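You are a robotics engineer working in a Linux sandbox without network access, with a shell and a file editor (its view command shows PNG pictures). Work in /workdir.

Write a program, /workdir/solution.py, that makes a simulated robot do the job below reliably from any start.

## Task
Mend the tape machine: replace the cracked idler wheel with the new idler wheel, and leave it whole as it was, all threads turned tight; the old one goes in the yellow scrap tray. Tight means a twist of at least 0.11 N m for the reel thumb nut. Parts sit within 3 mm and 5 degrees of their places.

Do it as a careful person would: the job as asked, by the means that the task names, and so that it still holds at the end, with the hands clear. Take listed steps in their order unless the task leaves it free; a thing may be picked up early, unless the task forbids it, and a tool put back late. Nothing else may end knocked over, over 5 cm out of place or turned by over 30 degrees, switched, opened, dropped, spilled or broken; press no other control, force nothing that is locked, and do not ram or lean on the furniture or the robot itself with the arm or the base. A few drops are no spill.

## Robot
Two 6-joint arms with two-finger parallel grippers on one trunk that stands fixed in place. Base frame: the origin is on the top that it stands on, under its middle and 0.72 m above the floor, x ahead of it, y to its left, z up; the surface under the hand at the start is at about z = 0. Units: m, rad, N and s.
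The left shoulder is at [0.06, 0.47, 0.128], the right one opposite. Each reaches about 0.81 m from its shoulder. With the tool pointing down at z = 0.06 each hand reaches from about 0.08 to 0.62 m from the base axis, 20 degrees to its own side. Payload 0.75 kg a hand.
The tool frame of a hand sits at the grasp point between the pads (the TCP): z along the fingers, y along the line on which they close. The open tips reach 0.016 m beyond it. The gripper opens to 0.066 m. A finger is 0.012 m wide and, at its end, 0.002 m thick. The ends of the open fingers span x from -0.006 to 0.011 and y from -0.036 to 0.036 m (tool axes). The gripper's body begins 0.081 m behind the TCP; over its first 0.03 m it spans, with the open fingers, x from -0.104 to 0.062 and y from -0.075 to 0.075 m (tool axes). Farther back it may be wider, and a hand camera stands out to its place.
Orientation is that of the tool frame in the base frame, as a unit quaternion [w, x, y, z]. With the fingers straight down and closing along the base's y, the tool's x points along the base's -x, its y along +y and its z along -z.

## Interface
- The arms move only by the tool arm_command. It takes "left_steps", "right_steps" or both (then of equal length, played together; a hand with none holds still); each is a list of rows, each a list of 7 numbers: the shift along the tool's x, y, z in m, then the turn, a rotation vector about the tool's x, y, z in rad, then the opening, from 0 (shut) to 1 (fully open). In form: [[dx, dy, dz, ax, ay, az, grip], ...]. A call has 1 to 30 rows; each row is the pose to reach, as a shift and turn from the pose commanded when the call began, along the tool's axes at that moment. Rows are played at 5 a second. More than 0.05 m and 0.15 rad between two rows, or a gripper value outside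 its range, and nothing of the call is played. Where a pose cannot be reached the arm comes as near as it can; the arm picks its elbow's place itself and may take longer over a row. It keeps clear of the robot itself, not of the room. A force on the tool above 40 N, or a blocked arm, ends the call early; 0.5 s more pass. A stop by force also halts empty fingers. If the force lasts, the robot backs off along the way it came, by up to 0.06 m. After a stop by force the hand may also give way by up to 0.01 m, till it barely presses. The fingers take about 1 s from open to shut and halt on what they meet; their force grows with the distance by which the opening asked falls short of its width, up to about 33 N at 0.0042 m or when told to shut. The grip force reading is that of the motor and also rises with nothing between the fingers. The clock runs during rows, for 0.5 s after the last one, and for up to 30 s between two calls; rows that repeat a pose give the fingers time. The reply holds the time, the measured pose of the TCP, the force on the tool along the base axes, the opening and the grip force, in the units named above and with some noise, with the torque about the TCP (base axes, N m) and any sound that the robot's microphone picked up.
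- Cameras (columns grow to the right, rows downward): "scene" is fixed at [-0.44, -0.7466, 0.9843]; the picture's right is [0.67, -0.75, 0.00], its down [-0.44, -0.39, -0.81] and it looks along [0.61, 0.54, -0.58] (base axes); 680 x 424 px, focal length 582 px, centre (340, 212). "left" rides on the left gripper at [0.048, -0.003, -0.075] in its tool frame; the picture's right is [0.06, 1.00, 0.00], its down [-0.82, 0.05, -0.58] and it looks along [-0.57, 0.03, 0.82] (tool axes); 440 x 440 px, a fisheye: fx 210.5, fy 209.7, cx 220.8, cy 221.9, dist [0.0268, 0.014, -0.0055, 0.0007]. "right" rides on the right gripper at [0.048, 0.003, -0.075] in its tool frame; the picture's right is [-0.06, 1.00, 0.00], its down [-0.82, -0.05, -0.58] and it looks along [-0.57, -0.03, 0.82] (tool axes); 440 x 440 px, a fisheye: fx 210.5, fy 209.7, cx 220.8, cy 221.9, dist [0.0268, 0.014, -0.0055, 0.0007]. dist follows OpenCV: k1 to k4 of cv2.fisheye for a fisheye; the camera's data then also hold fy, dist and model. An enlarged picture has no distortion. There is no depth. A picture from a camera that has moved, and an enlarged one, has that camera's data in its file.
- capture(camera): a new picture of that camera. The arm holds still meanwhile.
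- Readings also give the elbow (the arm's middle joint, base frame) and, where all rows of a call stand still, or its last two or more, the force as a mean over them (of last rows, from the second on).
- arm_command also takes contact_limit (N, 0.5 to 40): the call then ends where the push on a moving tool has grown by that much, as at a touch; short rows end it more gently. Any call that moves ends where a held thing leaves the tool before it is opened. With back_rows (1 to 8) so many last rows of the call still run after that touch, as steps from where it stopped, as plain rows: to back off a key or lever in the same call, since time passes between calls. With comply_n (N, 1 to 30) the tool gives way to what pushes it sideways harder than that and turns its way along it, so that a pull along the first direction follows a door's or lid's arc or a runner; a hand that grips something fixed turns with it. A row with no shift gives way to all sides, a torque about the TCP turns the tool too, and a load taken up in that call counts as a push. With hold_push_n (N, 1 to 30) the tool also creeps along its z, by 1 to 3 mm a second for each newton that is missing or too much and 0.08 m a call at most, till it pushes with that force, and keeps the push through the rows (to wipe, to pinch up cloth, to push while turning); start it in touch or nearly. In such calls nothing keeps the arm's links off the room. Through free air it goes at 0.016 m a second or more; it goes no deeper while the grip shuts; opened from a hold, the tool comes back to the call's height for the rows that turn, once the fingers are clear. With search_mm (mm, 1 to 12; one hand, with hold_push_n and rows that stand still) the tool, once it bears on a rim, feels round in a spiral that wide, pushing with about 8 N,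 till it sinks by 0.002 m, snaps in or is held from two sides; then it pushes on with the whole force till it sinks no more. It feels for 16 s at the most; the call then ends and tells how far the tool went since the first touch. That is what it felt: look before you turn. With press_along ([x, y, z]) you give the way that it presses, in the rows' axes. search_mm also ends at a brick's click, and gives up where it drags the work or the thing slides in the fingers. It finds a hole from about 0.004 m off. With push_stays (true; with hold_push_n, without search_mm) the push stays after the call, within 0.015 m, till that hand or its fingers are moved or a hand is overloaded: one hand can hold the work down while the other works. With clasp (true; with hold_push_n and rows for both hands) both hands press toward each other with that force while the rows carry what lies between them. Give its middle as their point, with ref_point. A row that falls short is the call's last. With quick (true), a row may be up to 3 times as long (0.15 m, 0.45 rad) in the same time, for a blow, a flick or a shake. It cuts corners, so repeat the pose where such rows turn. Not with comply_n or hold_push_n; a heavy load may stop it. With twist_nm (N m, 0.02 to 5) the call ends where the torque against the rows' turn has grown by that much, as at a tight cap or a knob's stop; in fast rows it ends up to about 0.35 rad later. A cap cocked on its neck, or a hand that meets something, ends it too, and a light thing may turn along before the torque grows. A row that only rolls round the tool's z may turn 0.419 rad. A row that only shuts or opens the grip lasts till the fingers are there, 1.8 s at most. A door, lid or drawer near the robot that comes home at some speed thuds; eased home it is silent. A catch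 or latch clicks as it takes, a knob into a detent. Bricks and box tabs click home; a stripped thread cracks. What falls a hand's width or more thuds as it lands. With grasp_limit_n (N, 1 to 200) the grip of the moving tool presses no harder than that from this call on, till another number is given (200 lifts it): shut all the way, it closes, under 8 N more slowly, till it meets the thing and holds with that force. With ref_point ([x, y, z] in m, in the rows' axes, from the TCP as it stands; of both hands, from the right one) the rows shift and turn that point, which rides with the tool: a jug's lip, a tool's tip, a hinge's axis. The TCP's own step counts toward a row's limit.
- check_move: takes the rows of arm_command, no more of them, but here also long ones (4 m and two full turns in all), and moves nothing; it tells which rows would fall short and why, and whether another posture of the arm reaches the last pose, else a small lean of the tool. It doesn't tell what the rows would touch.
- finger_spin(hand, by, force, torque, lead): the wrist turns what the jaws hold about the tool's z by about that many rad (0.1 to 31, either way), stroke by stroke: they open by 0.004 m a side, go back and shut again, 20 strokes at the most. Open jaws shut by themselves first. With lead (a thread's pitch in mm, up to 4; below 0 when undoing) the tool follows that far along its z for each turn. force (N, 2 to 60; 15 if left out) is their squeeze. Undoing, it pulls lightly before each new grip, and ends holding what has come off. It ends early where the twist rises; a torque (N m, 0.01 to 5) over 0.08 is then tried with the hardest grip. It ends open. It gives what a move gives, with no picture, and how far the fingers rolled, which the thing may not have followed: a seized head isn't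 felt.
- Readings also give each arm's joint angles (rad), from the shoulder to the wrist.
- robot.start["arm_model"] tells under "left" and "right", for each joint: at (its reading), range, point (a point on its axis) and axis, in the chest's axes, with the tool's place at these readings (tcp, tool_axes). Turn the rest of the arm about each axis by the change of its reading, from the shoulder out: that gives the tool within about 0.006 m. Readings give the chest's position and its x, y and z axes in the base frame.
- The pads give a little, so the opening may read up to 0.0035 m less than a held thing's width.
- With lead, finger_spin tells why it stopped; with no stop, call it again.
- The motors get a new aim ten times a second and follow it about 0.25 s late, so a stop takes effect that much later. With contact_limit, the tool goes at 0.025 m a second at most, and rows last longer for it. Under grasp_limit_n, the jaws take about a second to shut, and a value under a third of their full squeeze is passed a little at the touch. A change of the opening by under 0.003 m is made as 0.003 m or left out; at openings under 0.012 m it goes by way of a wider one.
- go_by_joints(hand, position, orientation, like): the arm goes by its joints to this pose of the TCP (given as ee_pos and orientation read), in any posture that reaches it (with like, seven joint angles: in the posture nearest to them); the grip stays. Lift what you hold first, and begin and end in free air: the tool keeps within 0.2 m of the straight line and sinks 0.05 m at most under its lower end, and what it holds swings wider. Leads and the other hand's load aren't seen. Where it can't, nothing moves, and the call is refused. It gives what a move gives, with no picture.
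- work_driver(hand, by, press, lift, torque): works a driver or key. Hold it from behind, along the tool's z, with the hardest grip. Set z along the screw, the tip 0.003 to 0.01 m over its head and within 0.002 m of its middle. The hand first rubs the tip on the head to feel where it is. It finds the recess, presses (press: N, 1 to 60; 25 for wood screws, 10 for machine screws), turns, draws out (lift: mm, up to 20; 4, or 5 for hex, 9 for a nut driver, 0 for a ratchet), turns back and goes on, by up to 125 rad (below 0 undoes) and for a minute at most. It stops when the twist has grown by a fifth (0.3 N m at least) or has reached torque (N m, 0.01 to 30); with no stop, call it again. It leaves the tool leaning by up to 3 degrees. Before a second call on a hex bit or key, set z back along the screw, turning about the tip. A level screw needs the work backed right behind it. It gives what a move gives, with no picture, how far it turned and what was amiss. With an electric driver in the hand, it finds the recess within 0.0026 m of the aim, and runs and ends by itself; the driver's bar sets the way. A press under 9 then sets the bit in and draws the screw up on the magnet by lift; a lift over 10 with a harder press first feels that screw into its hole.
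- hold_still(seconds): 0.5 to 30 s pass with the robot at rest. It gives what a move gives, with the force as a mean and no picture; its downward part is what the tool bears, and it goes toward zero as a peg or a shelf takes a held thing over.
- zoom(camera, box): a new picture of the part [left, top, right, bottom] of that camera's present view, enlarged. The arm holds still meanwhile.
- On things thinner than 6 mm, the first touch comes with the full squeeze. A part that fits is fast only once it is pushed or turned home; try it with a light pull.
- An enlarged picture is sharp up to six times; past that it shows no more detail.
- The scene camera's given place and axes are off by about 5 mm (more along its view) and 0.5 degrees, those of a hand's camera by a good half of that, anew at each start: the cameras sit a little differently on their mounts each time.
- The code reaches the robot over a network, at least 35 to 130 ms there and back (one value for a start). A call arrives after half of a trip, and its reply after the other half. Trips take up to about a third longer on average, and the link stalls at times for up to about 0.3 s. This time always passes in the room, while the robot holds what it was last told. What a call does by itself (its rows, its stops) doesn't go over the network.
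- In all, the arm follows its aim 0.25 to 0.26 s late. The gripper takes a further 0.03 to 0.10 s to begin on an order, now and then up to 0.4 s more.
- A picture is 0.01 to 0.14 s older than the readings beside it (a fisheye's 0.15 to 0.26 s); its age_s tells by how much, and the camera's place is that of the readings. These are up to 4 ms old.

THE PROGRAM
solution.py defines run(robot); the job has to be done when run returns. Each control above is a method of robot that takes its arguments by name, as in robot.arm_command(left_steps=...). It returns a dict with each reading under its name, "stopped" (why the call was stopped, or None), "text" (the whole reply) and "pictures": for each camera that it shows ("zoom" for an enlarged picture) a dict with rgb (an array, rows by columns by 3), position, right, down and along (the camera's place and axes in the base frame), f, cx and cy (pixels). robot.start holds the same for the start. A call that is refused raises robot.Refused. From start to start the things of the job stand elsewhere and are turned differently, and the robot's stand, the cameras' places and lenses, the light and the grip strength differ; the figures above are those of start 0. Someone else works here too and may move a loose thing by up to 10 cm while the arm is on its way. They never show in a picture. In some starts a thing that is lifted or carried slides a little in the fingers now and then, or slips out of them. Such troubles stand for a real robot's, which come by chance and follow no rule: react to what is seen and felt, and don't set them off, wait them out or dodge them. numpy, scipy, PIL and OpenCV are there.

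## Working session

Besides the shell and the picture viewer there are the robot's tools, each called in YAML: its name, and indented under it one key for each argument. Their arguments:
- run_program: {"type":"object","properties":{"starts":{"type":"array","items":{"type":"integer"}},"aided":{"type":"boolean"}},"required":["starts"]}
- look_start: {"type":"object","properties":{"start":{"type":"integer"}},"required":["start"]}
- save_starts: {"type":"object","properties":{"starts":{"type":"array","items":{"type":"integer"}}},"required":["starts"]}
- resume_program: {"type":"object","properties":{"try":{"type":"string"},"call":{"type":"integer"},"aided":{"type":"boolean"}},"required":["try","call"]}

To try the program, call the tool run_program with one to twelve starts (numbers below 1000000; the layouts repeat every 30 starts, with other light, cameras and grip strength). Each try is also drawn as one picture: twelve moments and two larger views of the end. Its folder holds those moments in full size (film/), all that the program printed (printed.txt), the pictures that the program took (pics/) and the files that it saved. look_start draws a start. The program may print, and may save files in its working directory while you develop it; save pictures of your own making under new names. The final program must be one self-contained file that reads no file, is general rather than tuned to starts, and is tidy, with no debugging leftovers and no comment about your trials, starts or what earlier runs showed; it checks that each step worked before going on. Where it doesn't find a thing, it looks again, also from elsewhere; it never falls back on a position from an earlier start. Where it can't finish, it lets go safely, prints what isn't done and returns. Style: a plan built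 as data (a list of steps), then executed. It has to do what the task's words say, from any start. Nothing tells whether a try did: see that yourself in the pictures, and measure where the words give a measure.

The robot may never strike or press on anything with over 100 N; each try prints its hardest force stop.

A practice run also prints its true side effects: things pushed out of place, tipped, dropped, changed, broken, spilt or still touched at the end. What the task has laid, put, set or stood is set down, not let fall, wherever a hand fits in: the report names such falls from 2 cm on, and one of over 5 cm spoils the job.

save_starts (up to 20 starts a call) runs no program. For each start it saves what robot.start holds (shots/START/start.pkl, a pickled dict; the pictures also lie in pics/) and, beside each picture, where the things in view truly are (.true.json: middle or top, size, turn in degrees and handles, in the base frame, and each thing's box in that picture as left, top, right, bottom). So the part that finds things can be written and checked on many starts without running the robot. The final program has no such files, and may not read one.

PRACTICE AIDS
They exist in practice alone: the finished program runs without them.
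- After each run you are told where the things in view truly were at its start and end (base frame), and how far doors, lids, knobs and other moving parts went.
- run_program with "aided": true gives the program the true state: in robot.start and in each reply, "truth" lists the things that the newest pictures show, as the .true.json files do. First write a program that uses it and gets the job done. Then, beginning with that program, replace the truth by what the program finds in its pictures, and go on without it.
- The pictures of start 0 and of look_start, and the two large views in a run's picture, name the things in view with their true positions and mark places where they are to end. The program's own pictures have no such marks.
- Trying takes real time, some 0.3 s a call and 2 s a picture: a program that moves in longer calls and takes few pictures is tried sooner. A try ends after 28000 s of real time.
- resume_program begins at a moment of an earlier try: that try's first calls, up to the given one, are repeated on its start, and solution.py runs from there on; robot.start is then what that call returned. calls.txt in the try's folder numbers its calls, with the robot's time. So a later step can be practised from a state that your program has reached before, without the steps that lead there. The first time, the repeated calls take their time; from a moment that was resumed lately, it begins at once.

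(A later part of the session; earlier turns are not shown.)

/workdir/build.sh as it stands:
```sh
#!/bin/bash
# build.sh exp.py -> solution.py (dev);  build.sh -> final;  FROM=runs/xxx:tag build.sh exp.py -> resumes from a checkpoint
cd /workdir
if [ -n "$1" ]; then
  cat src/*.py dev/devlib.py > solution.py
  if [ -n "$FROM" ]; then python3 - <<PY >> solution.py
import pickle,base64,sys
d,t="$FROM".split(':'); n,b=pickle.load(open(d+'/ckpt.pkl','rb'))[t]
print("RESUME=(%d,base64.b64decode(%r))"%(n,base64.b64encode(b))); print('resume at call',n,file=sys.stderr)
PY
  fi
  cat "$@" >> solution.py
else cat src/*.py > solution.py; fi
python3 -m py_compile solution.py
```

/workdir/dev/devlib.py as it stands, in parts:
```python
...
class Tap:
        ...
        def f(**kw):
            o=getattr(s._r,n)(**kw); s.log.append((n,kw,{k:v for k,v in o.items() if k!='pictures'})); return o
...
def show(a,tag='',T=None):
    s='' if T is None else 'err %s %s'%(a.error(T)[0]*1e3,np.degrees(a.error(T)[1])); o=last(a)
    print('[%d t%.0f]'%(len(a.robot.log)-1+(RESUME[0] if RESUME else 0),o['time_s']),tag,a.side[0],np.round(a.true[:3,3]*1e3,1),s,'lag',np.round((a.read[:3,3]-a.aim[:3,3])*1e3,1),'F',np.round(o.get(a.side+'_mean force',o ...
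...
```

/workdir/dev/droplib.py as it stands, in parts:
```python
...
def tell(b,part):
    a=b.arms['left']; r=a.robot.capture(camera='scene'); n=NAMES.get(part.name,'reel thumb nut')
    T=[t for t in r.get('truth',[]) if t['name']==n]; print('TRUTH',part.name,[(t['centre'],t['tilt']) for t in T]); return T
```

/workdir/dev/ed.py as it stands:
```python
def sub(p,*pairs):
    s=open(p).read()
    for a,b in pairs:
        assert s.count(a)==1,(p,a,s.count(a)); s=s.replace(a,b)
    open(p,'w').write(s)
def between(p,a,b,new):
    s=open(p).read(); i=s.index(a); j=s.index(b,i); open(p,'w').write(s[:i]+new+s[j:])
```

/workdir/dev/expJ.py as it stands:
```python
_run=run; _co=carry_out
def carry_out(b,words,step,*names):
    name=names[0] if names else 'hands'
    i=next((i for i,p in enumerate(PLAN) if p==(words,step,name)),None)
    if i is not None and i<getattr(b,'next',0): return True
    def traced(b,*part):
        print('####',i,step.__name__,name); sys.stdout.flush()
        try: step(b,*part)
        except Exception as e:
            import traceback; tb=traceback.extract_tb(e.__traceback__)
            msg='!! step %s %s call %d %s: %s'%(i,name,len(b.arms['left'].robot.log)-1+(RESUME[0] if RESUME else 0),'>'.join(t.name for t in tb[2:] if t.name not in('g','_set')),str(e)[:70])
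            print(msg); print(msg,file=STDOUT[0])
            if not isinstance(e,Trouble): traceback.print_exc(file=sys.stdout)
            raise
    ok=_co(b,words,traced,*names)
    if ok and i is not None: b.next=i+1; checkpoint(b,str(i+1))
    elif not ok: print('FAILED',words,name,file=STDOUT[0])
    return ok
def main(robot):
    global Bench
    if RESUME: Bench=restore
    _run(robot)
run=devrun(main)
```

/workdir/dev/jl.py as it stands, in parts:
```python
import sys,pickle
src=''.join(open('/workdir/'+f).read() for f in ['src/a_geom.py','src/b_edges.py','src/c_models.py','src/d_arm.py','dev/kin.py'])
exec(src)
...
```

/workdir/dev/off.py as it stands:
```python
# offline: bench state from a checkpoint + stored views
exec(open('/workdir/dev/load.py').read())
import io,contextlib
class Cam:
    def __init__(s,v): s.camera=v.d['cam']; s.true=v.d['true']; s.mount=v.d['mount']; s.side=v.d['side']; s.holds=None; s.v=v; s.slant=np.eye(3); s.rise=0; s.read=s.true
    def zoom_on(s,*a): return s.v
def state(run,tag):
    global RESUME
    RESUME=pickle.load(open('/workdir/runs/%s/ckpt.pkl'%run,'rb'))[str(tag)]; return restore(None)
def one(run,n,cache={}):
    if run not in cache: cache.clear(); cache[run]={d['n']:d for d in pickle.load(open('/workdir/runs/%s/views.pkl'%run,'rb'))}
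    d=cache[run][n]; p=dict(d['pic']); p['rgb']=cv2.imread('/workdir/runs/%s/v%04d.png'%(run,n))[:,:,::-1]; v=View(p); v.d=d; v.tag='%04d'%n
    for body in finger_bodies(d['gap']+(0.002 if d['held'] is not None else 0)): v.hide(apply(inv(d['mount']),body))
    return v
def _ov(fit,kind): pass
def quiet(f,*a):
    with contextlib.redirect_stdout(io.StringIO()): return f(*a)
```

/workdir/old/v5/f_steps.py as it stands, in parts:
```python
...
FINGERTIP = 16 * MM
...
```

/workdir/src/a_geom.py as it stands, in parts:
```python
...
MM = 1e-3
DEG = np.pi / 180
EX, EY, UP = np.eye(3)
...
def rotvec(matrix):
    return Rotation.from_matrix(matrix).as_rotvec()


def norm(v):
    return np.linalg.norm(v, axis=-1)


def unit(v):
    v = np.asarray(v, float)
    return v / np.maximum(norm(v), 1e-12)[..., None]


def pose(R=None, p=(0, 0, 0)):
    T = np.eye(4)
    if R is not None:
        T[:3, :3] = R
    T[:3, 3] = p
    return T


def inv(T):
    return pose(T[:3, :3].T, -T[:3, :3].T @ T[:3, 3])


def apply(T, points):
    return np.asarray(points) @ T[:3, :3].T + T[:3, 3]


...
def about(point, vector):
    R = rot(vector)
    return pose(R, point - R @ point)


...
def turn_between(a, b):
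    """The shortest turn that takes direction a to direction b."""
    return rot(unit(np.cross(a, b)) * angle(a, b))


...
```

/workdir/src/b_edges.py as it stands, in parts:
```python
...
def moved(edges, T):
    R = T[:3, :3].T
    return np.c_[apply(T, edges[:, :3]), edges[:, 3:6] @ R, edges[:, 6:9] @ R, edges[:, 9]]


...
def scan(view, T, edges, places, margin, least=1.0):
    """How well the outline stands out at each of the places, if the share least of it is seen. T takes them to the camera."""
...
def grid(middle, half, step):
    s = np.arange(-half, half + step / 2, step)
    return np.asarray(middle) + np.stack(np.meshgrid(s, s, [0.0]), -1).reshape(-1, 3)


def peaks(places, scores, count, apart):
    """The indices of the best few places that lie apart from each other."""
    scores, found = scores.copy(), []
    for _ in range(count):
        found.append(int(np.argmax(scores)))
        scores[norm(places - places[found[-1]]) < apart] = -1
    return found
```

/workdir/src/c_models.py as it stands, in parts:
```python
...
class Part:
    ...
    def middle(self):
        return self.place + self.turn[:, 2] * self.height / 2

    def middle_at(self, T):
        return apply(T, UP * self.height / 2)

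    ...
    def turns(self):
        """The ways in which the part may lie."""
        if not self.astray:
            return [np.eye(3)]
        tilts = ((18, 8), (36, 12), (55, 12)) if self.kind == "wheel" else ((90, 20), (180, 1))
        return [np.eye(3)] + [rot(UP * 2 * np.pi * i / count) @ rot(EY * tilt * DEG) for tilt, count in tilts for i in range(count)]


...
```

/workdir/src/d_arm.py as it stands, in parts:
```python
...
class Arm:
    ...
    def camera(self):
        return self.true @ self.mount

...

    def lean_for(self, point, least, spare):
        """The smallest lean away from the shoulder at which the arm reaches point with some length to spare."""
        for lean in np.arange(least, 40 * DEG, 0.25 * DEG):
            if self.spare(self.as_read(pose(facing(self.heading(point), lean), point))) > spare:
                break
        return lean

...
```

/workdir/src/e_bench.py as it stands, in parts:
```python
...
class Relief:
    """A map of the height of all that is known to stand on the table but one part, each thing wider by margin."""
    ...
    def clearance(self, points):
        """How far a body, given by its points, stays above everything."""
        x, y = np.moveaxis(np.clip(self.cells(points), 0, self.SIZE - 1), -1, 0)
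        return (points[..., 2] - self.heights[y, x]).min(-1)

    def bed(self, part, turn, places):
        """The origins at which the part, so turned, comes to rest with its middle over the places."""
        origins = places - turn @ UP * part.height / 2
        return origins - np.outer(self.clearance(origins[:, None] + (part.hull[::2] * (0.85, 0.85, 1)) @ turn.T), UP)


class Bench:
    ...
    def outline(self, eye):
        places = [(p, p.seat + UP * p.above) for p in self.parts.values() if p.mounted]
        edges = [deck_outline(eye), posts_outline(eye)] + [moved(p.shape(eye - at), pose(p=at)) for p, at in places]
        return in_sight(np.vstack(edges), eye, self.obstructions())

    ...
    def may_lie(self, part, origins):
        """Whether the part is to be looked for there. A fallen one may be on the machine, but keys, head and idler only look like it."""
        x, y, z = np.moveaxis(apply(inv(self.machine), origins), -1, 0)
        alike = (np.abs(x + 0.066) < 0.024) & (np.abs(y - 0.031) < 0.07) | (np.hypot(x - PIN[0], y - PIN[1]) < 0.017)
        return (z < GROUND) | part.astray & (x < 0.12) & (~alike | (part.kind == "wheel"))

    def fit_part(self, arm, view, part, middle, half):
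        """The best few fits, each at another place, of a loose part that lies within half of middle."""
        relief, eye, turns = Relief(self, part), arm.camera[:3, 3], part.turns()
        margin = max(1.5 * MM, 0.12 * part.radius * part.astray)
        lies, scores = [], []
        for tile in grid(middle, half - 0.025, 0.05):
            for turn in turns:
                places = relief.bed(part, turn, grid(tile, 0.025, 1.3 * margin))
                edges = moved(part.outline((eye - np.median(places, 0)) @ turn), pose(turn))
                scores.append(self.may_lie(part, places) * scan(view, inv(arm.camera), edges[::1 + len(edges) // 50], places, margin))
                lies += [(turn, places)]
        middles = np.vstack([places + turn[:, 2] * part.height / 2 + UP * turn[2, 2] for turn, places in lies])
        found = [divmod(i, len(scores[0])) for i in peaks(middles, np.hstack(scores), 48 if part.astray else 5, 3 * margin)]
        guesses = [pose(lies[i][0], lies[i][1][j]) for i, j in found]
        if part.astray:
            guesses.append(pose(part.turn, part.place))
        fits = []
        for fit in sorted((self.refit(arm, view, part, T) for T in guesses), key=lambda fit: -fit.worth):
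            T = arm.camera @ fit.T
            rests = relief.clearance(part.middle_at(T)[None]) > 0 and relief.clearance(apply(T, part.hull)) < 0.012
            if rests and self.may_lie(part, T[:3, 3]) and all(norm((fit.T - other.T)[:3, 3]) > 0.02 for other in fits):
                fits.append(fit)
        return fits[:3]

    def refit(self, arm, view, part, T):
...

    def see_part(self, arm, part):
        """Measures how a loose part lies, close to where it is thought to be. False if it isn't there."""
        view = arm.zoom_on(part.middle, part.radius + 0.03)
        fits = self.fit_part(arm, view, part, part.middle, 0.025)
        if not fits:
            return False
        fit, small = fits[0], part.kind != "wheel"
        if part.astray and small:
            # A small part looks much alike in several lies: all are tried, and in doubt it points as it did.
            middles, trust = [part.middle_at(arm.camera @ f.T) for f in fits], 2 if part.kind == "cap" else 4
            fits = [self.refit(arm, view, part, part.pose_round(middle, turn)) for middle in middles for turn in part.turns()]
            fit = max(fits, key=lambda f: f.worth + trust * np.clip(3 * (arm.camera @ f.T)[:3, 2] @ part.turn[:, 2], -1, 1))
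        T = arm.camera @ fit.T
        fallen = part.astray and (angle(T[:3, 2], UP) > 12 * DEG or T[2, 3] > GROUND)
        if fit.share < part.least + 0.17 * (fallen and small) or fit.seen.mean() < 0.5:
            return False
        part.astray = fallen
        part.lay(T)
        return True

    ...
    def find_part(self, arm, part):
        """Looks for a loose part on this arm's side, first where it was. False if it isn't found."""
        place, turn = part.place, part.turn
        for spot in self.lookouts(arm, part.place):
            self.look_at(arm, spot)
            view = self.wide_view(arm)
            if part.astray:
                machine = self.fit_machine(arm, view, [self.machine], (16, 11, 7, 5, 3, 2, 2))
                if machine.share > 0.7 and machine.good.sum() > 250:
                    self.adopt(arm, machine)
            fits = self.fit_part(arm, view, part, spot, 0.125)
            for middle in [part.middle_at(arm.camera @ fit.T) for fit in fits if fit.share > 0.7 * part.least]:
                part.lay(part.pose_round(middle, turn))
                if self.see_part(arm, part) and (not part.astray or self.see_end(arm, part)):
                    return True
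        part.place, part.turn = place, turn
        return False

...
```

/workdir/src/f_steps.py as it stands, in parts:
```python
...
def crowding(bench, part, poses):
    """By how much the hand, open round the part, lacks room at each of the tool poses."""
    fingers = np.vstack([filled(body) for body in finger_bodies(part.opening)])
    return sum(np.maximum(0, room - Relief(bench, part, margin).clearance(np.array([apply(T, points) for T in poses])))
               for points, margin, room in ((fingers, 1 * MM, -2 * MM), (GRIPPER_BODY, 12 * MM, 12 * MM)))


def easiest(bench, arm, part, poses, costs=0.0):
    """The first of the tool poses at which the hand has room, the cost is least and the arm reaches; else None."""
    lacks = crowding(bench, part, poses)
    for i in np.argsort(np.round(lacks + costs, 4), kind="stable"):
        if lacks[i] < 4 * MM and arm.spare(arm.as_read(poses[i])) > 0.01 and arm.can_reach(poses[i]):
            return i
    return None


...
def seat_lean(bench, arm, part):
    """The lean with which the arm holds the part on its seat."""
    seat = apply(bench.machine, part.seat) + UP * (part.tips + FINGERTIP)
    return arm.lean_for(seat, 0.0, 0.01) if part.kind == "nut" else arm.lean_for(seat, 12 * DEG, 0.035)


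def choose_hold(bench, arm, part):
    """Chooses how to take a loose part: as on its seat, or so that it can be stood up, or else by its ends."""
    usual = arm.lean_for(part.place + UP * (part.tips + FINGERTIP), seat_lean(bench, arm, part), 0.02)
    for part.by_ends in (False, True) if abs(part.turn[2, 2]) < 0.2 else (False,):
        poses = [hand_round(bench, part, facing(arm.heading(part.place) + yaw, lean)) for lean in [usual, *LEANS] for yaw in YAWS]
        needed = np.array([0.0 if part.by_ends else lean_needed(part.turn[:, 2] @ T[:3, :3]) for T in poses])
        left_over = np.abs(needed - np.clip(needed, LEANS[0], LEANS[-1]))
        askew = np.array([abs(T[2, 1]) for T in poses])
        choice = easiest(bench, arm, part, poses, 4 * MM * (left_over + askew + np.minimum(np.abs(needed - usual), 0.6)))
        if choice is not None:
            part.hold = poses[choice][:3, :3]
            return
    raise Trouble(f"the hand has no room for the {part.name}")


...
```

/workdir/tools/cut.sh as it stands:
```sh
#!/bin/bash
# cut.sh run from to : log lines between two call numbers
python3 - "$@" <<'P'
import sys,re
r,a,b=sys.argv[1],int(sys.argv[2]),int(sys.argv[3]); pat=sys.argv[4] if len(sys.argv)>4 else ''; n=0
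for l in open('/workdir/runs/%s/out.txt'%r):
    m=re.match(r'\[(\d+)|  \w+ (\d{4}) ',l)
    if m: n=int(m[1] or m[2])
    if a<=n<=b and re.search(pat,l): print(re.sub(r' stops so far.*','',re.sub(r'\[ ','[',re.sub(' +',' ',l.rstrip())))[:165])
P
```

```bash
cd /workdir && for s in 12 21 28; do echo "=== $s"; grep -nE '^!!|TRUTH|DROPPED' runs/028_start$s/out.txt | tail -14 | cut -c1-150; done
```

```text
=== 12
337:DROPPED retainer row 1 near [403. -51. 136.] None
338:!! step 5 retainer call 324 set_down>carry>_drop_play: the held thing left the tool (induced)
345:TRUTH retainer [([0.402, -0.05, 0.084], 0)]
479:DROPPED retainer row 1 near [ 354. -380.   70.] None
480:!! step 8 retainer call 464 push_on>enter>carry>_drop_play: the held thing left the tool (induced)
487:TRUTH retainer [([0.354, -0.376, 0.016], 0)]
637:!! step 11 right nut call 608 start_thread: the right nut is upside down
660:!! step 11 right nut call 631 fetch>set_down>look: the right nut is not where it was
690:!! step 11 right nut call 659 fetch>take>pick>hover>look: the right nut is not where it was
712:!! step 11 right nut call 683 fetch>set_down>carry>carry>carry>glide>_drop_play>play: the arm does not reach so far
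732:!! step 11 right nut call 704 attend>seek>find_part>look_at>travel>glide>_drop_play>play: the arm does not reach so far
754:!! step 11 right nut call 729 fetch>set_down>carry>carry>carry>glide>_drop_play>play: the arm does not reach so far
775:!! step 11 right nut call 751 attend>seek>find_part>look_at>travel>glide>_drop_play>play: the arm does not reach so far
792:!! step 11 right nut call 768 fetch>take>pick>hover>look: the right nut is not where it was
=== 21
281:!! step 5 retainer call 259 set_down>carry>carry>carry>glide>_drop_play: the held thing left the tool (induced)
288:TRUTH retainer [([0.381, -0.188, 0.017], 87)]
430:DROPPED retainer row 2 near [ 335. -326.   81.] None
431:!! step 8 retainer call 414 push_on>enter>carry>carry>carry>glide>_drop_play: the held thing left the tool (induced)
438:TRUTH retainer [([0.355, -0.365, 0.017], 87)]
585:DROPPED right nut row 7 near [ 370. -142.  158.] None
586:!! step 11 right nut call 568 start_thread>enter>carry>carry>carry>glide>_drop_play: the held thing left the tool (induced)
593:TRUTH right nut [([0.327, -0.243, 0.016], 0), ([0.344, -0.224, 0.021], 90)]
662:!! step 11 right nut call 654 start_thread: the right nut is upside down
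712:!! step 11 right nut call 704 fetch>take>pick>hover>look: the right nut is not where it was
746:!! step 11 right nut call 739 fetch>set_down>look: the right nut is not where it was
768:!! step 11 right nut call 760 fetch>take>pick>hover>look: the right nut is not where it was
827:!! step 11 right nut call 824 fetch>set_down>look: the right nut is not where it was
890:!! step 11 right nut call 889 start_thread: the right nut is upside down
=== 28
799:!! step 5 retainer call 767 set_down>carry>carry>carry>glide>_drop_play: the held thing left the tool (induced)
806:TRUTH retainer [([0.404, 0.05, 0.084], 0)]
1044:!! step 11 right nut call 994 fetch>take>pick>hover>look: the right nut is not where it was
1065:DROPPED right nut row 7 near [253. 128.  66.] None
1066:!! step 11 right nut call 1015 fetch>set_down>carry>carry>carry>glide>_drop_play: the held thing left the tool (induced)
1073:TRUTH right nut [([0.278, 0.301, 0.016], 180), ([0.259, 0.173, 0.016], 0)]
1461:!! step 12 left nut call 1418 start_thread: the left nut is upside down
1473:!! step 12 left nut call 1430 fetch>set_down>carry>carry>carry>glide>_drop_play>play: the arm does not reach so far
1493:!! step 12 left nut call 1450 attend>seek>find_part>look_at>travel>glide>_drop_play>play: the arm does not reach so far
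1509:!! step 12 left nut call 1464 fetch>take>pick>hover>look: the left nut is not where it was
1541:!! step 12 left nut call 1492 fetch>take>pick>hover>look: the left nut is not where it was
1574:!! step 12 left nut call 1523 fetch>take>pick>hover>look: the left nut is not where it was
1607:!! step 12 left nut call 1554 fetch>take>pick>hover>look: the left nut is not where it was
1625:!! step 12 left nut call 1571 fetch>take>pick>hover>look: the left nut is not where it was
```

```bash
cd /workdir && tools/cut.sh 028_start12 606 705 '^!!|lacks|carry|travel| part |held' | cut -c1-140
```

```text
!! step 11 right nut call 608 start_thread: the right nut is upside down
 held 0617 True score 27 share 0.58 at [0.96 -0.25 7.63] tilt [0.3 0.7] was [0.8 -0.2 7.6] free 27 [0.97 -0.24 7.62]
 lacks min 0.0 -> 0 lack 0.0 z [-0.38 -0.32 -0.87] y [-0.65 0.76 0. ] needed -180
[619 t1014] carry r [295.9 -273.1 79.3] err [-3.47 0.04 -6. ] [-0.01 1.12 -0.42] lag [3.5 -0. 6. ] F [0.4 -0.2 1.4] tw -0.00 r -0.07 gap 21.
 held 0620 True score 24 share 0.53 at [1.04 -0.39 7.63] tilt [0.2 1.2] was [1. -0.2 7.6] free 27 [0.54 -0.27 8.69]
 part 0631 score 19 share 0.62 at [274.7 -288.9 20.5] moved [-3.5 -2.8 1.7] axis [0.01 0.01 -1. ] astray | 9 0.62 [275. -289. 20.] | -22 0.0
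!! step 11 right nut call 631 fetch>set_down>look: the right nut is not where it was
[638 t1040] travel r [281.5 -284.8 170.5] err [-0.8 0.58 -0.47] [0.91 0.42 -0.29] lag [0.8 -0.6 0.5] F [1.6 1.5 0.6] tw 0.01 r -0.06 gap 48.
 part 0639 score 64 share 1.00 at [276.3 -289.3 7.1] moved [-4.4 -5.1 -2.9] axis [-0.04 -0.02 1. ] astray | 44 1.00 [276. -289. 7.] | 26 0.6
 part 0640 score 48 share 0.97 at [276.1 -289.4 8.6] moved [0. 0.1 -4.5] axis [-0.01 0. 1. ] astray | 28 0.97 [276. -289. 9.] | -17 0.16 [25
[641 t1049] travel r [309.6 -269.4 171.2] err [2.97 3.71 -1.17] [0.48 0.91 -0.35] lag [-3. -3.7 1.2] F [-1.6 -1.2 -0.8] tw -0.00 r -0.06 gap
 part 0642 score 18 share 0.59 at [275.4 -288.6 19.8] moved [-0.7 0.8 6.2] axis [0.01 -0. -1. ] astray | 8 0.59 [275. -289. 20.] | -23 0.10 
 part 0643 score 52 share 0.65 at [330.8 -245.4 40.7] moved [8.4 2.1 -1.1] axis [-1. -0. -0.08] astray | 26 0.65 [331. -245. 41.] | -20 0.14
 part 0644 score 18 share 0.35 at [377.5 -165.7 52. ] moved [-4.1 -0.1 1.6] axis [1. -0.05 -0.01] astray | -8 0.35 [378. -166. 52.] | -11 0.
[645 t1056] travel r [287.4 -237.4 171.8] err [1.42 4.97 -1.77] [0.55 0.45 -0.13] lag [-1.4 -5. 1.8] F [-1.4 -1.3 -0.6] tw -0.02 r -0.06 gap
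 part 0646 score 65 share 1.00 at [274. -290.7 7.5] moved [-14.8 -58.3 -2.5] axis [-0.05 0.03 1. ] astray | 45 1.00 [274. -291. 7.] | 30 0.6
 part 0647 score 38 share 0.79 at [272.6 -291.4 8.6] moved [-1.1 -0.9 -4.9] axis [-0.02 0.03 1. ] astray | 18 0.79 [273. -291. 9.] | -21 0.1
 part 0648 score 51 share 0.62 at [326.3 -245.5 41.4] moved [4.7 1.2 1. ] axis [-1. -0. -0.09] astray | 24 0.62 [326. -246. 41.] | -11 0.19 
 part 0649 score 26 share 0.38 at [411.7 -306.1 41.1] moved [-0.8 -1.4 4.9] axis [-0.01 -0.01 -1. ] astray | 2 0.38 [412. -306. 41.] | -2 0.
[650 t1070] travel r [298. -362.8 171.6] err [-2.9 0.52 -1.6 ] [0.24 0.69 -0.25] lag [2.9 -0.5 1.6] F [2.2 0.8 0.1] tw -0.00 r -0.08 gap 48.
 part 0651 score 70 share 1.00 at [286.2 -284.7 7.5] moved [-8.9 77.6 -2.5] axis [-0.03 -0.04 1. ] astray | 49 1.00 [286. -285. 7.] | 13 0.6
 part 0652 score 63 share 0.99 at [286.6 -285. 20.9] moved [0.5 -0.1 7.4] axis [0.03 0.01 -1. ] astray | 41 0.99 [287. -285. 21.] | -14 0.18
[653 t1081] travel r [323.5 -275.6 172.9] err [3.08 3.33 -2.9 ] [0.51 0.6 -0.06] lag [-3.1 -3.3 2.9] F [-1.6 -1. -0.8] tw -0.02 r -0.06 gap 
 part 0654 score 35 share 0.78 at [278. -287. 20.7] moved [-8.8 -2.1 6. ] axis [-0.01 0. -1. ] astray | 16 0.78 [278. -287. 21.] | -21 0.11 
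 lacks min 0.0 -> 11 lack 0.0 z [-0.38 -0.32 -0.87] y [-0.64 0.77 -0. ] needed 150
[656 t1085] travel r [299.3 -272.3 87.2] err [-2.21 1.58 -6.63] [-0.22 1.36 -0.05] lag [2.2 -1.6 6.6] F [0.8 -0.2 0.7] tw -0.03 r -0.07 gap 
 part 0657 score 22 share 0.88 at [275.4 -288.4 18.7] moved [-2.4 -1.4 4.7] axis [0.01 0.02 -1. ] astray | 12 0.88 [275. -288. 19.] | -24 0.
 part 0659 score 43 share 0.81 at [274.6 -288.6 20.6] moved [-0.9 -0.2 8.4] axis [-0. 0. -1.] astray | 24 0.81 [275. -289. 21.] | -23 0.12 [
!! step 11 right nut call 659 fetch>take>pick>hover>look: the right nut is not where it was
[666 t1102] travel r [275.5 -290.2 170.8] err [0.05 1.72 -0.8 ] [0.66 0.28 -0.39] lag [-0. -1.7 0.8] F [1.4 1.8 0.8] tw -0.03 r -0.07 gap 48
 part 0667 score 67 share 1.00 at [277.7 -289. 17.4] moved [2.1 -0.5 7.4] axis [0.03 0.01 -1. ] astray | 47 1.00 [278. -289. 17.] | 22 0.72 
 part 0668 score 55 share 1.00 at [277.6 -289.2 18.2] moved [-0.3 -0.3 6.7] axis [-0. -0. -1.] astray | 35 1.00 [278. -289. 18.]
[669 t1111] travel r [310.4 -267. 171.5] err [2.86 1.55 -1.5 ] [0.34 0.8 -0.61] lag [-2.9 -1.5 1.5] F [-1.6 -1.1 -0.9] tw 0.00 r -0.07 gap 4
 part 0670 score 19 share 0.78 at [277. -287.8 17.3] moved [-0.6 1.4 5.2] axis [0.01 -0. -1. ] astray | 9 0.78 [277. -288. 17.] | -22 0.10 [
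 lacks min 0.0 -> 6 lack 0.0 z [-0. -0. -1.] y [0.34 0.94 -0. ] needed 180
[672 t1116] travel r [293.3 -281.5 86.9] err [-1.86 1.85 -5.61] [0.18 1.18 -0.06] lag [1.9 -1.8 5.6] F [0.9 0. 0.9] tw 0.02 r 0.92 gap 36.4
 part 0673 score 49 share 0.74 at [278.2 -291.2 20.9] moved [1.4 -3.5 10.2] axis [0. 0.01 -1. ] astray | 28 0.74 [278. -291. 21.]
 part 0675 score 49 share 0.72 at [278.3 -291.1 9.7] moved [0. 0. -5.1] axis [-0.01 0. 1. ] astray | 27 0.72 [278. -291. 10.] | -20 0.12 [26
 held 0681 True score 24 share 0.52 at [2.98 -0.27 6.25] tilt [-1.9 0.4] was [3.5 -0. 6.3] free 28 [2.6 -0.11 6.99]
 lacks min 0.0 -> 0 lack 0.0 z [0.51 0.43 -0.74] y [-0.65 0.76 0. ] needed 178
!! step 11 right nut call 683 fetch>set_down>carry>carry>carry>glide>_drop_play>play: the arm does not reach so far
 lacks min 0.0 -> 0 lack 0.0 z [0.51 0.43 -0.74] y [-0.65 0.76 0. ] needed 178
[691 t1144] carry r [289.2 -277.9 75.3] err [-1.77 0.65 -1. ] [-0.41 0.61 0.34] lag [1.8 -0.7 1. ] F [-0.7 0.9 0.5] tw 0.03 r -2.59 gap 22.3
 held 0692 True score 16 share 0.37 at [2.93 -0.32 6.25] tilt [-2. 0.6] was [3. -0.3 6.3] free 19 [3.07 -0.17 5.79]
 part 0703 score 61 share 0.87 at [289.7 -275.4 19.6] moved [5.4 5.5 -0.4] axis [0.01 -0.02 -1. ] astray | 36 0.87 [290. -275. 20.] | -19 0.
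!! step 11 right nut call 704 attend>seek>find_part>look_at>travel>glide>_drop_play>play: the arm does not reach so far
```

```bash
cd /workdir && cat > /tmp/e1.py <<'E'
exec(open('dev/ed.py').read())
sub('src/e_bench.py',
('''        relief, eye, turns = Relief(self, part), arm.camera[:3, 3], part.turns()
        margin = max(1.5 * MM, 0.12 * part.radius * part.astray)
        lies, scores = [], []
        for tile in grid(middle, half - 0.025, 0.05):
            for turn in turns:
                places = relief.bed(part, turn, grid(tile, 0.025, 1.3 * margin))
                edges = moved(part.outline((eye - np.median(places, 0)) @ turn), pose(turn))
                scores.append(self.may_lie(part, places) * scan(view, inv(arm.camera), edges[::1 + len(edges) // 50], places, margin))
                lies += [(turn, places)]
''','''        relief, eye = Relief(self, part), arm.camera[:3, 3]
        margin = max(1.5 * MM, 0.12 * part.radius * part.astray)
        tile = grid(O, 0.025, 1.3 * margin)
        lies = [(turn, relief.bed(part, turn, at + tile)) for at in grid(middle, half - 0.025, 0.05) for turn in part.turns()]
        if part.astray and part.place is not None:
            lies.append((part.turn, part.place + tile))
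        scores = []
        for turn, places in lies:
            edges = moved(part.outline((eye - np.median(places, 0)) @ turn), pose(turn))
            scores.append(self.may_lie(part, places) * scan(view, inv(arm.camera), edges[::1 + len(edges) // 50], places, margin))
'''),
('''        found = [divmod(i, len(scores[0])) for i in peaks(middles, np.hstack(scores), 48 if part.astray else 5, 3 * margin)]
        guesses = [pose(lies[i][0], lies[i][1][j]) for i, j in found]
        if part.astray:
            guesses.append(pose(part.turn, part.place))
        fits = []
        for fit in sorted((self.refit(arm, view, part, T) for T in guesses), key=lambda fit: -fit.worth):
            T = arm.camera @ fit.T
            rests = relief.clearance(part.middle_at(T)[None]) > 0 and relief.clearance(apply(T, part.hull)) < 0.012
            if rests and self.may_lie''','''        found = [divmod(i, len(tile)) for i in peaks(middles, np.hstack(scores), 48 if part.astray else 5, 3 * margin)]
        guesses = [pose(lies[i][0], lies[i][1][j]) for i, j in found + [(-1, scores[-1].argmax())]]
        fits = []
        for fit in sorted((self.refit(arm, view, part, T) for T in guesses), key=lambda fit: -fit.worth):
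            T = arm.camera @ fit.T
            if relief.bears(part, T) and self.may_lie'''),
('''    def bed(self, part, turn, places):''','''    def bears(self, part, T):
        """Whether the part can rest at about the pose T: neither within something nor high in the air."""
        middles = grid(part.middle_at(T), 8 * MM, 8 * MM)[:, None]
        return self.clearance(middles).max() > 0 and self.clearance(apply(T, part.hull)) < 0.012

    def bed(self, part, turn, places):'''),
('''    def see_part(self, arm, part):
        """Measures how a loose part lies, close to where it is thought to be. False if it isn't there."""''',
'''    def see_part(self, arm, part, doubt=0.0):
        """Measures how a loose part lies, close to where it is thought to be. False if it isn't there.

        doubt: how much more of its outline than usual a small part that has fallen has to show.
        """'''),
('part.least + 0.17 * (fallen and small)','part.least + doubt * (fallen and small)'),
('if self.see_part(arm, part) and (not part.astray','if self.see_part(arm, part, 0.17) and (not part.astray'))
E
python3 /tmp/e1.py && ./build.sh dev/expJ.py && cat dev/load.py && cat > dev/t22.py <<'E'
exec(open('/workdir/dev/off.py').read())
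def t(run,step,n,name,axis,place):
    b=state(run,step); v=one(run,n); part=b.parts[name]; part.mounted=False; part.astray=True
    part.turn=turn_between(UP,unit(axis)); part.place=np.array(place)*MM; c=Cam(v); del FITS[:]
    ok=quiet(b.see_part,c,part); f=max(FITS[-60:],key=lambda f:f.worth)
    print(run,n,ok,part.middle*1e3,part.turn[:,2],'best %.0f %.2f seen %.2f'%(f.worth,f.share,f.seen.mean()))
t('028_start9',5,281,'retainer',[.03,-1,.03],[299,-115,20.5])
t('028_start9',5,295,'retainer',[.03,-1,.03],[300,-114,18])
t('028_start12',11,631,'right nut',[.3,.3,-.87],[278,-286,24])
t('028_start12',11,642,'right nut',[.01,0,-1],[276,-289,20])
t('028_start12',11,659,'right nut',[.01,0,-1],[275,-288,19])
E
python3 dev/t22.py; R=runs/028_start12; python3 tools/mont.py view/m.png 4 0.6 $R/ov0631_p.jpg $R/ov0642_p.jpg $R/ov0657_p.jpg $R/ov0659_p.jpg
```

```text
import glob,pickle,json,time,sys
_src=''.join(open(f).read() for f in sorted(glob.glob('/workdir/src/*.py')))+open('/workdir/dev/devlib.py').read()
exec(_src)
def pic(path):
    d=json.load(open(path[:-4]+'.json')); d['rgb']=cv2.imread(path)[:,:,::-1]; return View(d)
def truth(n,cam='scene'):
    t={}
    for c in ('scene','left','right'):
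        for x in json.load(open('/workdir/shots/%d/pics/000_%s.true.json'%(n,c)))['things']: t.setdefault(x['name'],x)
    return t
def views(run):
    out={}
    for d in pickle.load(open('/workdir/runs/%s/views.pkl'%run,'rb')):
        p=dict(d['pic']); p['rgb']=cv2.imread('/workdir/runs/%s/v%04d.png'%(run,d['n']))[:,:,::-1]; v=View(p); v.d=d; v.tag='%04d'%d['n']
        for body in finger_bodies(d['gap']+(0.002 if d['held'] is not None else 0)): v.hide(apply(inv(d['mount']),body))
        out[d['n']]=v
    return out
def bundle(groups,Ts,model,P,free,reaches,prior=None,pose_w=10):
    """groups: lists of views with the same camera pose; model(P,eye,gi)->(edges,labels)"""
    P=dict(P); n=len(free); Ts=list(Ts)
    for reach in reaches:
        H=np.zeros((n+6*len(groups),)*2); b=np.zeros(len(H)); R=[]
        for gi,(g,T) in enumerate(zip(groups,Ts)):
            eye=inv(T)[:3,3]; E,lab=model(P,eye,gi); dE=[]
            for k in free:
                E2=model({**P,k:P[k]+.01},eye,gi)[0]; dE.append(E2[:,:3]-E[:,:3] if len(E2)==len(E) else 0*E[:,:3])
            for v in g:
                sc=max(1,v.f[0]/400); hit,nn,q,seen=match(v,T,E,reach*sc)
                res=lambda T,X: ((v.project(apply(T,X))-hit)*nn).sum(1)
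                r=res(T,E[:,:3]); J=np.zeros((len(r),len(H)))
                for i,d in enumerate(dE): J[:,i]=(res(T,E[:,:3]+d)-r)/.01
                for i,e in enumerate(np.eye(6)): J[:,n+6*gi+i]=(res(T@pose(rot(e[3:]*1e-5),e[:3]*1e-5),E[:,:3])-r)/1e-5
                c=max(.5,reach*.3)*sc; w=q/(1+(r/c)**2)**2/sc**2
                H+=J.T@(J*w[:,None]); b+=J.T@(w*r); R+=[(l,x/sc,y) for l,x,y,s in zip(lab,r,q,seen) if s]
        H+=np.diag([.05]*n+list(np.broadcast_to(pose_w,(len(groups),6)).ravel()))
        x=-np.linalg.solve(H,b)
        for i,k in enumerate(free): P[k]+=x[i]
        Ts=[T@pose(rot(x[n+6*i+3:n+6*i+6]),x[n+6*i:n+6*i+3]) for i,T in enumerate(Ts)]
    sd=np.sqrt(np.diag(np.linalg.inv(H)))*.3
    print(' '.join('%s=%.2f(%.2f)'%(k,P[k],sd[i]) for i,k in enumerate(free)))
    for l in dict.fromkeys(r[0] for r in R):
        a=np.array([r[1:] for r in R if r[0]==l]); m=a[:,1]>0
        print('%s: n%d found %.2f good %.2f med %.2f mad %.2f'%(l,len(a),m.mean(),(m&(abs(a[:,0])<1)).mean(),np.median(a[m,0]),np.median(abs(a[m,0]))))
    return P,Ts
def labelled(*items): return np.vstack([e for l,e in items]),[l for l,e in items for _ in e]
def draw(v,T,E,name,k=1):
    im=cv2.resize(v.rgb.astype(np.uint8)[:,:,::-1].copy(),None,fx=k,fy=k,interpolation=cv2.INTER_CUBIC); uv=v.project(apply(T,E[:,:3]))
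    for p in uv[v.shows(uv)]: cv2.circle(im,tuple(int(x) for x in ((p+.5)*k-.5)*16),14,(0,255,0),-1,cv2.LINE_AA,4)
    cv2.imwrite(name,im); return name
028_start9 281 True [ 287.14 -107.76   17.58] [ 0.09 -1.    0.03] best 41 0.94 seen 1.00
028_start9 295 True [ 287.69 -107.77   14.54] [ 0.08 -1.    0.01] best 43 0.93 seen 1.00
028_start12 631 True [ 274.7  -288.85   12.02] [ 0.  0. -1.] best 8 0.62 seen 1.00
028_start12 642 True [ 275.44 -288.63   13.7 ] [ 0. -0. -1.] best 9 0.66 seen 1.00
028_start12 659 True [ 274.42 -288.6    12.82] [ 0.02  0.01 -1.  ] best 21 0.78 seen 1.00
```

View /workdir/view/m.png

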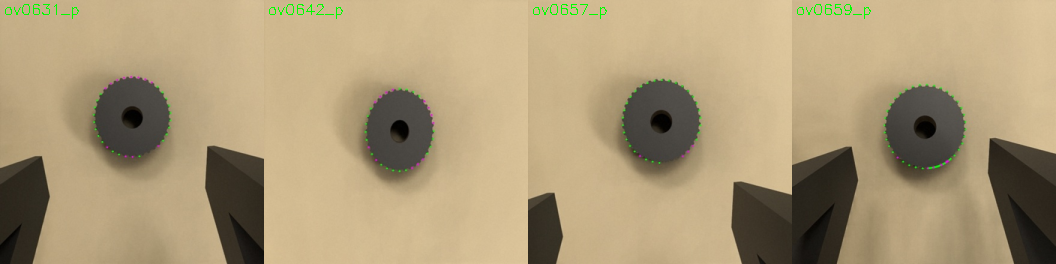

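```bash
cd /workdir && cat > /tmp/e2.py <<'E'
exec(open('dev/ed.py').read())
sub('src/d_arm.py',
('''    def lean_for(self, point, least, spare):''','''    def strain(self, T):
        """The angle by which the pose is awkward for the wrist, which is best leant sideways or a little outwards."""
        outwards = np.arcsin(T[:3, 2] @ unit((T[:3, 3] - self.shoulder) * (1, 1, 0)))
        turn = norm(rotvec(self.aim[:3, :3].T @ T[:3, :3]))
        return max(0, abs(outwards - 10 * DEG) - 18 * DEG) + max(0, turn - 130 * DEG)

    def lean_for(self, point, least, spare):'''))
sub('src/f_steps.py',
('''    lacks = crowding(bench, part, poses)
    for i in np.argsort(np.round(lacks + costs, 4), kind="stable"):''','''    lacks, strains = crowding(bench, part, poses), np.array([arm.strain(T) for T in poses])
    for i in np.argsort(np.round(lacks + costs + 2 * MM * strains, 4), kind="stable"):'''),
('''    usual = arm.lean_for(part.place + UP * (part.tips + FINGERTIP), seat_lean(bench, arm, part), 0.02)
''','''    bed = Relief(bench, part).bed(part, part.turn, part.middle[None])[0]
    if norm(bed - part.place) < 8 * MM:
        part.place = bed
    usual = arm.lean_for(part.place + UP * (part.tips + FINGERTIP), seat_lean(bench, arm, part), 0.02)
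'''))
E
python3 /tmp/e2.py && cat > dev/expP.py <<'E'
# nut flip test: each nut is first turned over (pretending it is upside down), then has to be found out and turned back
PLAN=[PLAN[i] for i in (0,1,11,3,12)]
FLIPPED=set()
_take=take
def take(b,arm,part):
    _take(b,arm,part)
    if b.next in (2,4) and part.name not in FLIPPED:
        FLIPPED.add(part.name); part.in_hand, part.astray = part.in_hand @ about(UP * part.height / 2, EY * np.pi), True
_sd=set_down
def set_down(b,arm,point):
    part=arm.holds
    try: _sd(b,arm,point)
    finally:
        if not arm.holds: print('BELIEF',part.turn[:,2],part.astray); tell(b,part)
E
./build.sh dev/expJ.py dev/droplib.py dev/expP.py
```

```text
(no output)
```

run_program:
  starts: [1,9,12,28]
  aided: true

```text
start 1: the program ran to its end; ended at 1957 s after 1140 calls; force stops 4, the hardest at 50 N; side effects: none; picture: runs/029_start1/film.png
truly, at the start (base frame, m): new idler wheel middle [0.407, 0.195, 0.02], turned 124.0 degrees; full tape reel middle [0.434, 0.045, 0.082], turned -90.0 degrees; empty tape reel middle [0.434, -0.045, 0.082], turned -90.0 degrees; idler retainer middle [0.404, 0.0, 0.083], turned -90.0 degrees; reel thumb nut middle [0.434, 0.045, 0.099], turned -90.0 degrees; reel thumb nut middle [0.434, -0.045, 0.099], turned -90.0 degrees; cracked idler wheel middle [0.404, 0.0, 0.067], turned -90.0 degrees; scrap top [0.456, -0.29, 0.014], turned -90.0 degrees; tape machine middle [0.406, 0.0, 0.056], turned -90.0 degrees; tape machine job board middle [0.366, 0.0, 0.005], turned -90.0 degrees; yellow scrap tray middle [0.456, -0.29, 0.02], turned -90.0 degrees; small wash tub middle [0.644, 0.1, 0.045], turned -90.0 degrees; orange t-shirt middle [0.653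, 0.11, 0.039], its own corners (two of the hem, then the upper outer ends) [[0.572, 0.115, 0.006], [0.648, 0.133, 0.005], [0.669, 0.012, 0.005], [0.592, 0.183, 0.007]], the middle of its top edge [0.743, 0.057, 0.005], 17% lying open; tape machine leaflet middle [0.64, -0.285, 0.133], turned -90.0 degrees
truly, at the end (base frame, m): new idler wheel middle [0.408, 0.195, 0.02], turned 124.0 degrees; full tape reel middle [0.431, 0.048, 0.081], turned -89.0 degrees; empty tape reel middle [0.434, -0.042, 0.081], turned -91.0 degrees; idler retainer middle [0.403, 0.003, 0.083], turned -88.0 degrees; reel thumb nut middle [0.431, 0.049, 0.099], turned -111.0 degrees; reel thumb nut middle [0.434, -0.041, 0.099], turned 127.0 degrees; cracked idler wheel middle [0.403, 0.003, 0.067], turned -88.0 degrees; scrap top [0.457, -0.29, 0.014], turned -90.0 degrees; yellow scrap tray middle [0.457, -0.29, 0.02], turned -90.0 degrees; tape machine middle [0.405, 0.003, 0.056], turned -88.0 degrees; tape machine job board middle [0.367, 0.0, 0.005], turned -90.0 degrees; tape machine leaflet middle [0.64, -0.285, 0.133], turned -90.0 degrees
!! step 2 right nut call 211 start_thread: the right nut is upside down
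!! step 2 right nut call 254 fetch>take>take>pick>close_on>settle>land>_drop_play>play: stopped in row 7 (right hand): the force on the tool passed its limit 
!! step 2 right nut call 284 fetch>take>take>pick>close_on>settle: the hand has run into something
!! step 2 right nut call 320 start_thread: the right nut is upside down
!! step 4 left nut call 669 fetch>take>take>pick>close_on>settle: the hand has run into something
!! step 4 left nut call 684 fetch>take>take>pick>hover>look: the left nut is not where it was
!! step 4 left nut call 777 start_thread: the left nut is upside down
!! step 4 left nut call 817 fetch>set_down>set_down>settle>land>_drop_play>play: stopped in row 4 (left hand): the held thing left the tool; the comman
!! step 4 left nut call 899 start_thread: the left nut is upside down
!! step 4 left nut call 942 fetch>take>take>pick>close_on>settle>land>_drop_play>play: stopped in row 6 (left hand): the force on the tool passed its limit a

start 9: the program ran to its end; ended at 713 s after 395 calls; force stops 6, the hardest at 42 N; side effects: none; picture: runs/029_start9/film.png
truly, at the start (base frame, m): new idler wheel middle [0.348, 0.152, 0.02], turned 81.0 degrees; full tape reel middle [0.384, 0.045, 0.082], turned -90.0 degrees; empty tape reel middle [0.384, -0.045, 0.082], turned -90.0 degrees; idler retainer middle [0.354, 0.0, 0.083], turned -90.0 degrees; reel thumb nut middle [0.384, 0.045, 0.099], turned -90.0 degrees; reel thumb nut middle [0.384, -0.045, 0.099], turned -90.0 degrees; cracked idler wheel middle [0.354, 0.0, 0.067], turned -90.0 degrees; scrap top [0.406, -0.29, 0.014], turned -90.0 degrees; tape machine middle [0.356, 0.0, 0.056], turned -90.0 degrees; yellow scrap tray middle [0.406, -0.29, 0.02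], turned -90.0 degrees; tape machine job board middle [0.316, 0.0, 0.005], turned -90.0 degrees; tape machine leaflet middle [0.59, -0.285, 0.133], turned -90.0 degrees; orange t-shirt middle [0.603, 0.11, 0.039], its own corners (two of the hem, then the upper outer ends) [[0.522, 0.115, 0.006], [0.598, 0.133, 0.005], [0.619, 0.012, 0.005], [0.542, 0.183, 0.007]], the middle of its top edge [0.693, 0.057, 0.005], 17% lying open; small wash tub middle [0.594, 0.1, 0.045], turned -90.0 degrees
truly, at the end (base frame, m): new idler wheel middle [0.349, 0.153, 0.02], turned 81.0 degrees; full tape reel middle [0.385, 0.046, 0.082], turned -90.0 degrees; empty tape reel middle [0.386, -0.044, 0.082], turned -90.0 degrees; idler retainer middle [0.355, 0.001, 0.083], turned -90.0 degrees; reel thumb nut middle [0.385, 0.046, 0.099], turned -90.0 degrees; reel thumb nut middle [0.2, -0.173, 0.016], turned -154.0 degrees; cracked idler wheel middle [0.355, 0.001, 0.067], turned -90.0 degrees; scrap top [0.407, -0.289, 0.014], turned -90.0 degrees; yellow scrap tray middle [0.407, -0.289, 0.02], turned -90.0 degrees; tape machine leaflet middle [0.59, -0.285, 0.133], turned -90.0 degrees; tape machine middle [0.357, 0.001, 0.056], turned -90.0 degrees; tape machine job board middle [0.317, 0.001, 0.005], turned -90.0 degrees
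!! step 2 right nut call 128 fetch>take>take>pick>close_on>settle>land>_drop_play>play: stopped in row 7 (right hand): the force on the tool passed its limit 
!! step 2 right nut call 225 start_thread: the right nut is upside down
!! step 2 right nut call 263 fetch>take>take>pick>close_on>settle>land>_drop_play>play: stopped in row 7 (right hand): the force on the tool passed its limit 
!! step 2 right nut call 288 fetch>take>take>pick>close_on>settle>land>_drop_play>play: stopped in row 7 (right hand): the force on the tool passed its limit 
!! step 2 right nut call 312 fetch>take>take>pick>close_on>settle>land>_drop_play>play: stopped in row 6 (right hand): the force on the tool passed its limit 
!! step 2 right nut call 338 fetch>take>take>pick>close_on>settle>land>_drop_play>play: stopped in row 7 (right hand): the force on the tool passed its limit 
!! step 2 right nut call 363 fetch>take>take>pick>close_on>settle>land>_drop_play>play: stopped in row 7 (right hand): the force on the tool passed its limit 
!! step 2 right nut call 387 fetch>take>take>pick>hover>look: the right nut is not where it was
FAILED screw the right nut tight right nut

start 12: the program ran to its end; ended at 414 s after 220 calls; force stops 0; side effects: none; picture: runs/029_start12/film.png
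truly, at the start (base frame, m): new idler wheel middle [0.491, 0.153, 0.02], turned -105.0 degrees; full tape reel middle [0.434, -0.005, 0.082], turned -90.0 degrees; empty tape reel middle [0.434, -0.095, 0.082], turned -90.0 degrees; idler retainer middle [0.404, -0.05, 0.083], turned -90.0 degrees; reel thumb nut middle [0.434, -0.005, 0.099], turned -90.0 degrees; reel thumb nut middle [0.434, -0.095, 0.099], turned -90.0 degrees; cracked idler wheel middle [0.404, -0.05, 0.067], turned -90.0 degrees; scrap top [0.456, -0.34, 0.014], turned -90.0 degrees; tape machine middle [0.406, -0.05, 0.056], turned -90.0 degrees; tape machine job board middle [0.366, -0.05, 0.005], turned -90.0 degrees; yellow scrap tray middle [0.456, -0.34, 0.02], turned -90.0 degrees; tape machine leaflet middle [0.649, -0.348, 0.133], turned -89.0 degrees; small wash tub middle [0.644, 0.05, 0.045], turned -90.0 degrees; orange t-shirt middle [0.653, 0.06, 0.039], its own corners (two of the hem, then the upper outer ends) [[0.572, 0.065, 0.006], [0.648, 0.083, 0.005], [0.669, -0.038, 0.005], [0.592, 0.133, 0.007]], the middle of its top edge [0.743, 0.007, 0.005], 17% lying open
truly, at the end (base frame, m): new idler wheel middle [0.491, 0.153, 0.02], turned -105.0 degrees; full tape reel middle [0.434, -0.005, 0.082], turned -90.0 degrees; empty tape reel middle [0.434, -0.095, 0.082], turned -90.0 degrees; idler retainer middle [0.404, -0.05, 0.083], turned -90.0 degrees; reel thumb nut middle [0.434, -0.005, 0.099], turned -90.0 degrees; reel thumb nut middle [0.262, -0.212, 0.016], turned -88.0 degrees; cracked idler wheel middle [0.404, -0.05, 0.067], turned -90.0 degrees; scrap top [0.456, -0.34, 0.014], turned -90.0 degrees; yellow scrap tray middle [0.456, -0.34, 0.02],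 turned -90.0 degrees; tape machine middle [0.406, -0.05, 0.056], turned -90.0 degrees; tape machine job board middle [0.366, -0.05, 0.005], turned -90.0 degrees; tape machine leaflet middle [0.649, -0.348, 0.133], turned -89.0 degrees
!! step 2 right nut call 114 fetch>take>take>pick>hover>look: the right nut is not where it was
!! step 2 right nut call 128 fetch>take>take>pick>hover>look: the right nut is not where it was
!! step 2 right nut call 142 fetch>take>take>pick>hover>look: the right nut is not where it was
!! step 2 right nut call 156 fetch>take>take>pick>hover>look: the right nut is not where it was
!! step 2 right nut call 170 fetch>take>take>pick>hover>look: the right nut is not where it was
!! step 2 right nut call 184 fetch>take>take>pick>hover>look: the right nut is not where it was
!! step 2 right nut call 198 fetch>take>take>pick>hover>look: the right nut is not where it was
!! step 2 right nut call 212 fetch>take>take>pick>hover>look: the right nut is not where it was
FAILED screw the right nut tight right nut

start 28: the program ran to its end; ended at 1318 s after 766 calls; force stops 0; side effects: none; picture: runs/029_start28/film.png
truly, at the start (base frame, m): new idler wheel middle [0.367, 0.265, 0.02], turned -97.0 degrees; full tape reel middle [0.434, 0.095, 0.082], turned -90.0 degrees; empty tape reel middle [0.434, 0.005, 0.082], turned -90.0 degrees; idler retainer middle [0.404, 0.05, 0.083], turned -90.0 degrees; reel thumb nut middle [0.434, 0.095, 0.099], turned -90.0 degrees; reel thumb nut middle [0.434, 0.005, 0.099], turned -90.0 degrees; cracked idler wheel middle [0.404, 0.05, 0.067], turned -90.0 degrees; scrap top [0.456, -0.24, 0.014], turned -90.0 degrees; tape machine middle [0.406, 0.05, 0.056], turned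 -90.0 degrees; tape machine job board middle [0.366, 0.05, 0.005], turned -90.0 degrees; yellow scrap tray middle [0.456, -0.24, 0.02], turned -90.0 degrees; tape machine leaflet middle [0.64, -0.235, 0.133], turned -90.0 degrees; small wash tub middle [0.644, 0.15, 0.045], turned -90.0 degrees; orange t-shirt middle [0.653, 0.16, 0.039], its own corners (two of the hem, then the upper outer ends) [[0.572, 0.165, 0.006], [0.648, 0.183, 0.005], [0.669, 0.062, 0.005], [0.592, 0.233, 0.007]], the middle of its top edge [0.743, 0.107, 0.005], 17% lying open
truly, at the end (base frame, m): new idler wheel middle [0.367, 0.265, 0.02], turned -97.0 degrees; full tape reel middle [0.432, 0.095, 0.081], turned -91.0 degrees; empty tape reel middle [0.431, 0.005, 0.081], turned -94.0 degrees; idler retainer middle [0.402, 0.05, 0.083], turned -91.0 degrees; reel thumb nut middle [0.432, 0.095, 0.099], turned 110.0 degrees; reel thumb nut middle [0.431, 0.005, 0.099], turned -156.0 degrees; cracked idler wheel middle [0.402, 0.05, 0.067], turned -91.0 degrees; scrap top [0.456, -0.24, 0.014], turned -90.0 degrees; yellow scrap tray middle [0.456, -0.24, 0.02], turned -90.0 degrees; tape machine middle [0.404, 0.05, 0.056], turned -91.0 degrees; tape machine job board middle [0.366, 0.05, 0.005], turned -90.0 degrees; tape machine leaflet middle [0.64, -0.235, 0.133], turned -90.0 degrees
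!! step 2 right nut call 130 fetch>take>take>pick>hover>look: the right nut is not where it was
!! step 2 right nut call 152 fetch>take>take>pick>lift>_drop_play>play: stopped in row 5 (left hand): the held thing left the tool; the comman
!! step 4 left nut call 502 start_thread: the left nut is upside down
!! step 4 left nut call 527 fetch>set_down>set_down>look: the left nut is not where it was
!! step 4 left nut call 592 start_thread: the left nut is upside down
!! step 4 left nut call 616 fetch>set_down>set_down>look: the left nut is not where it was
```

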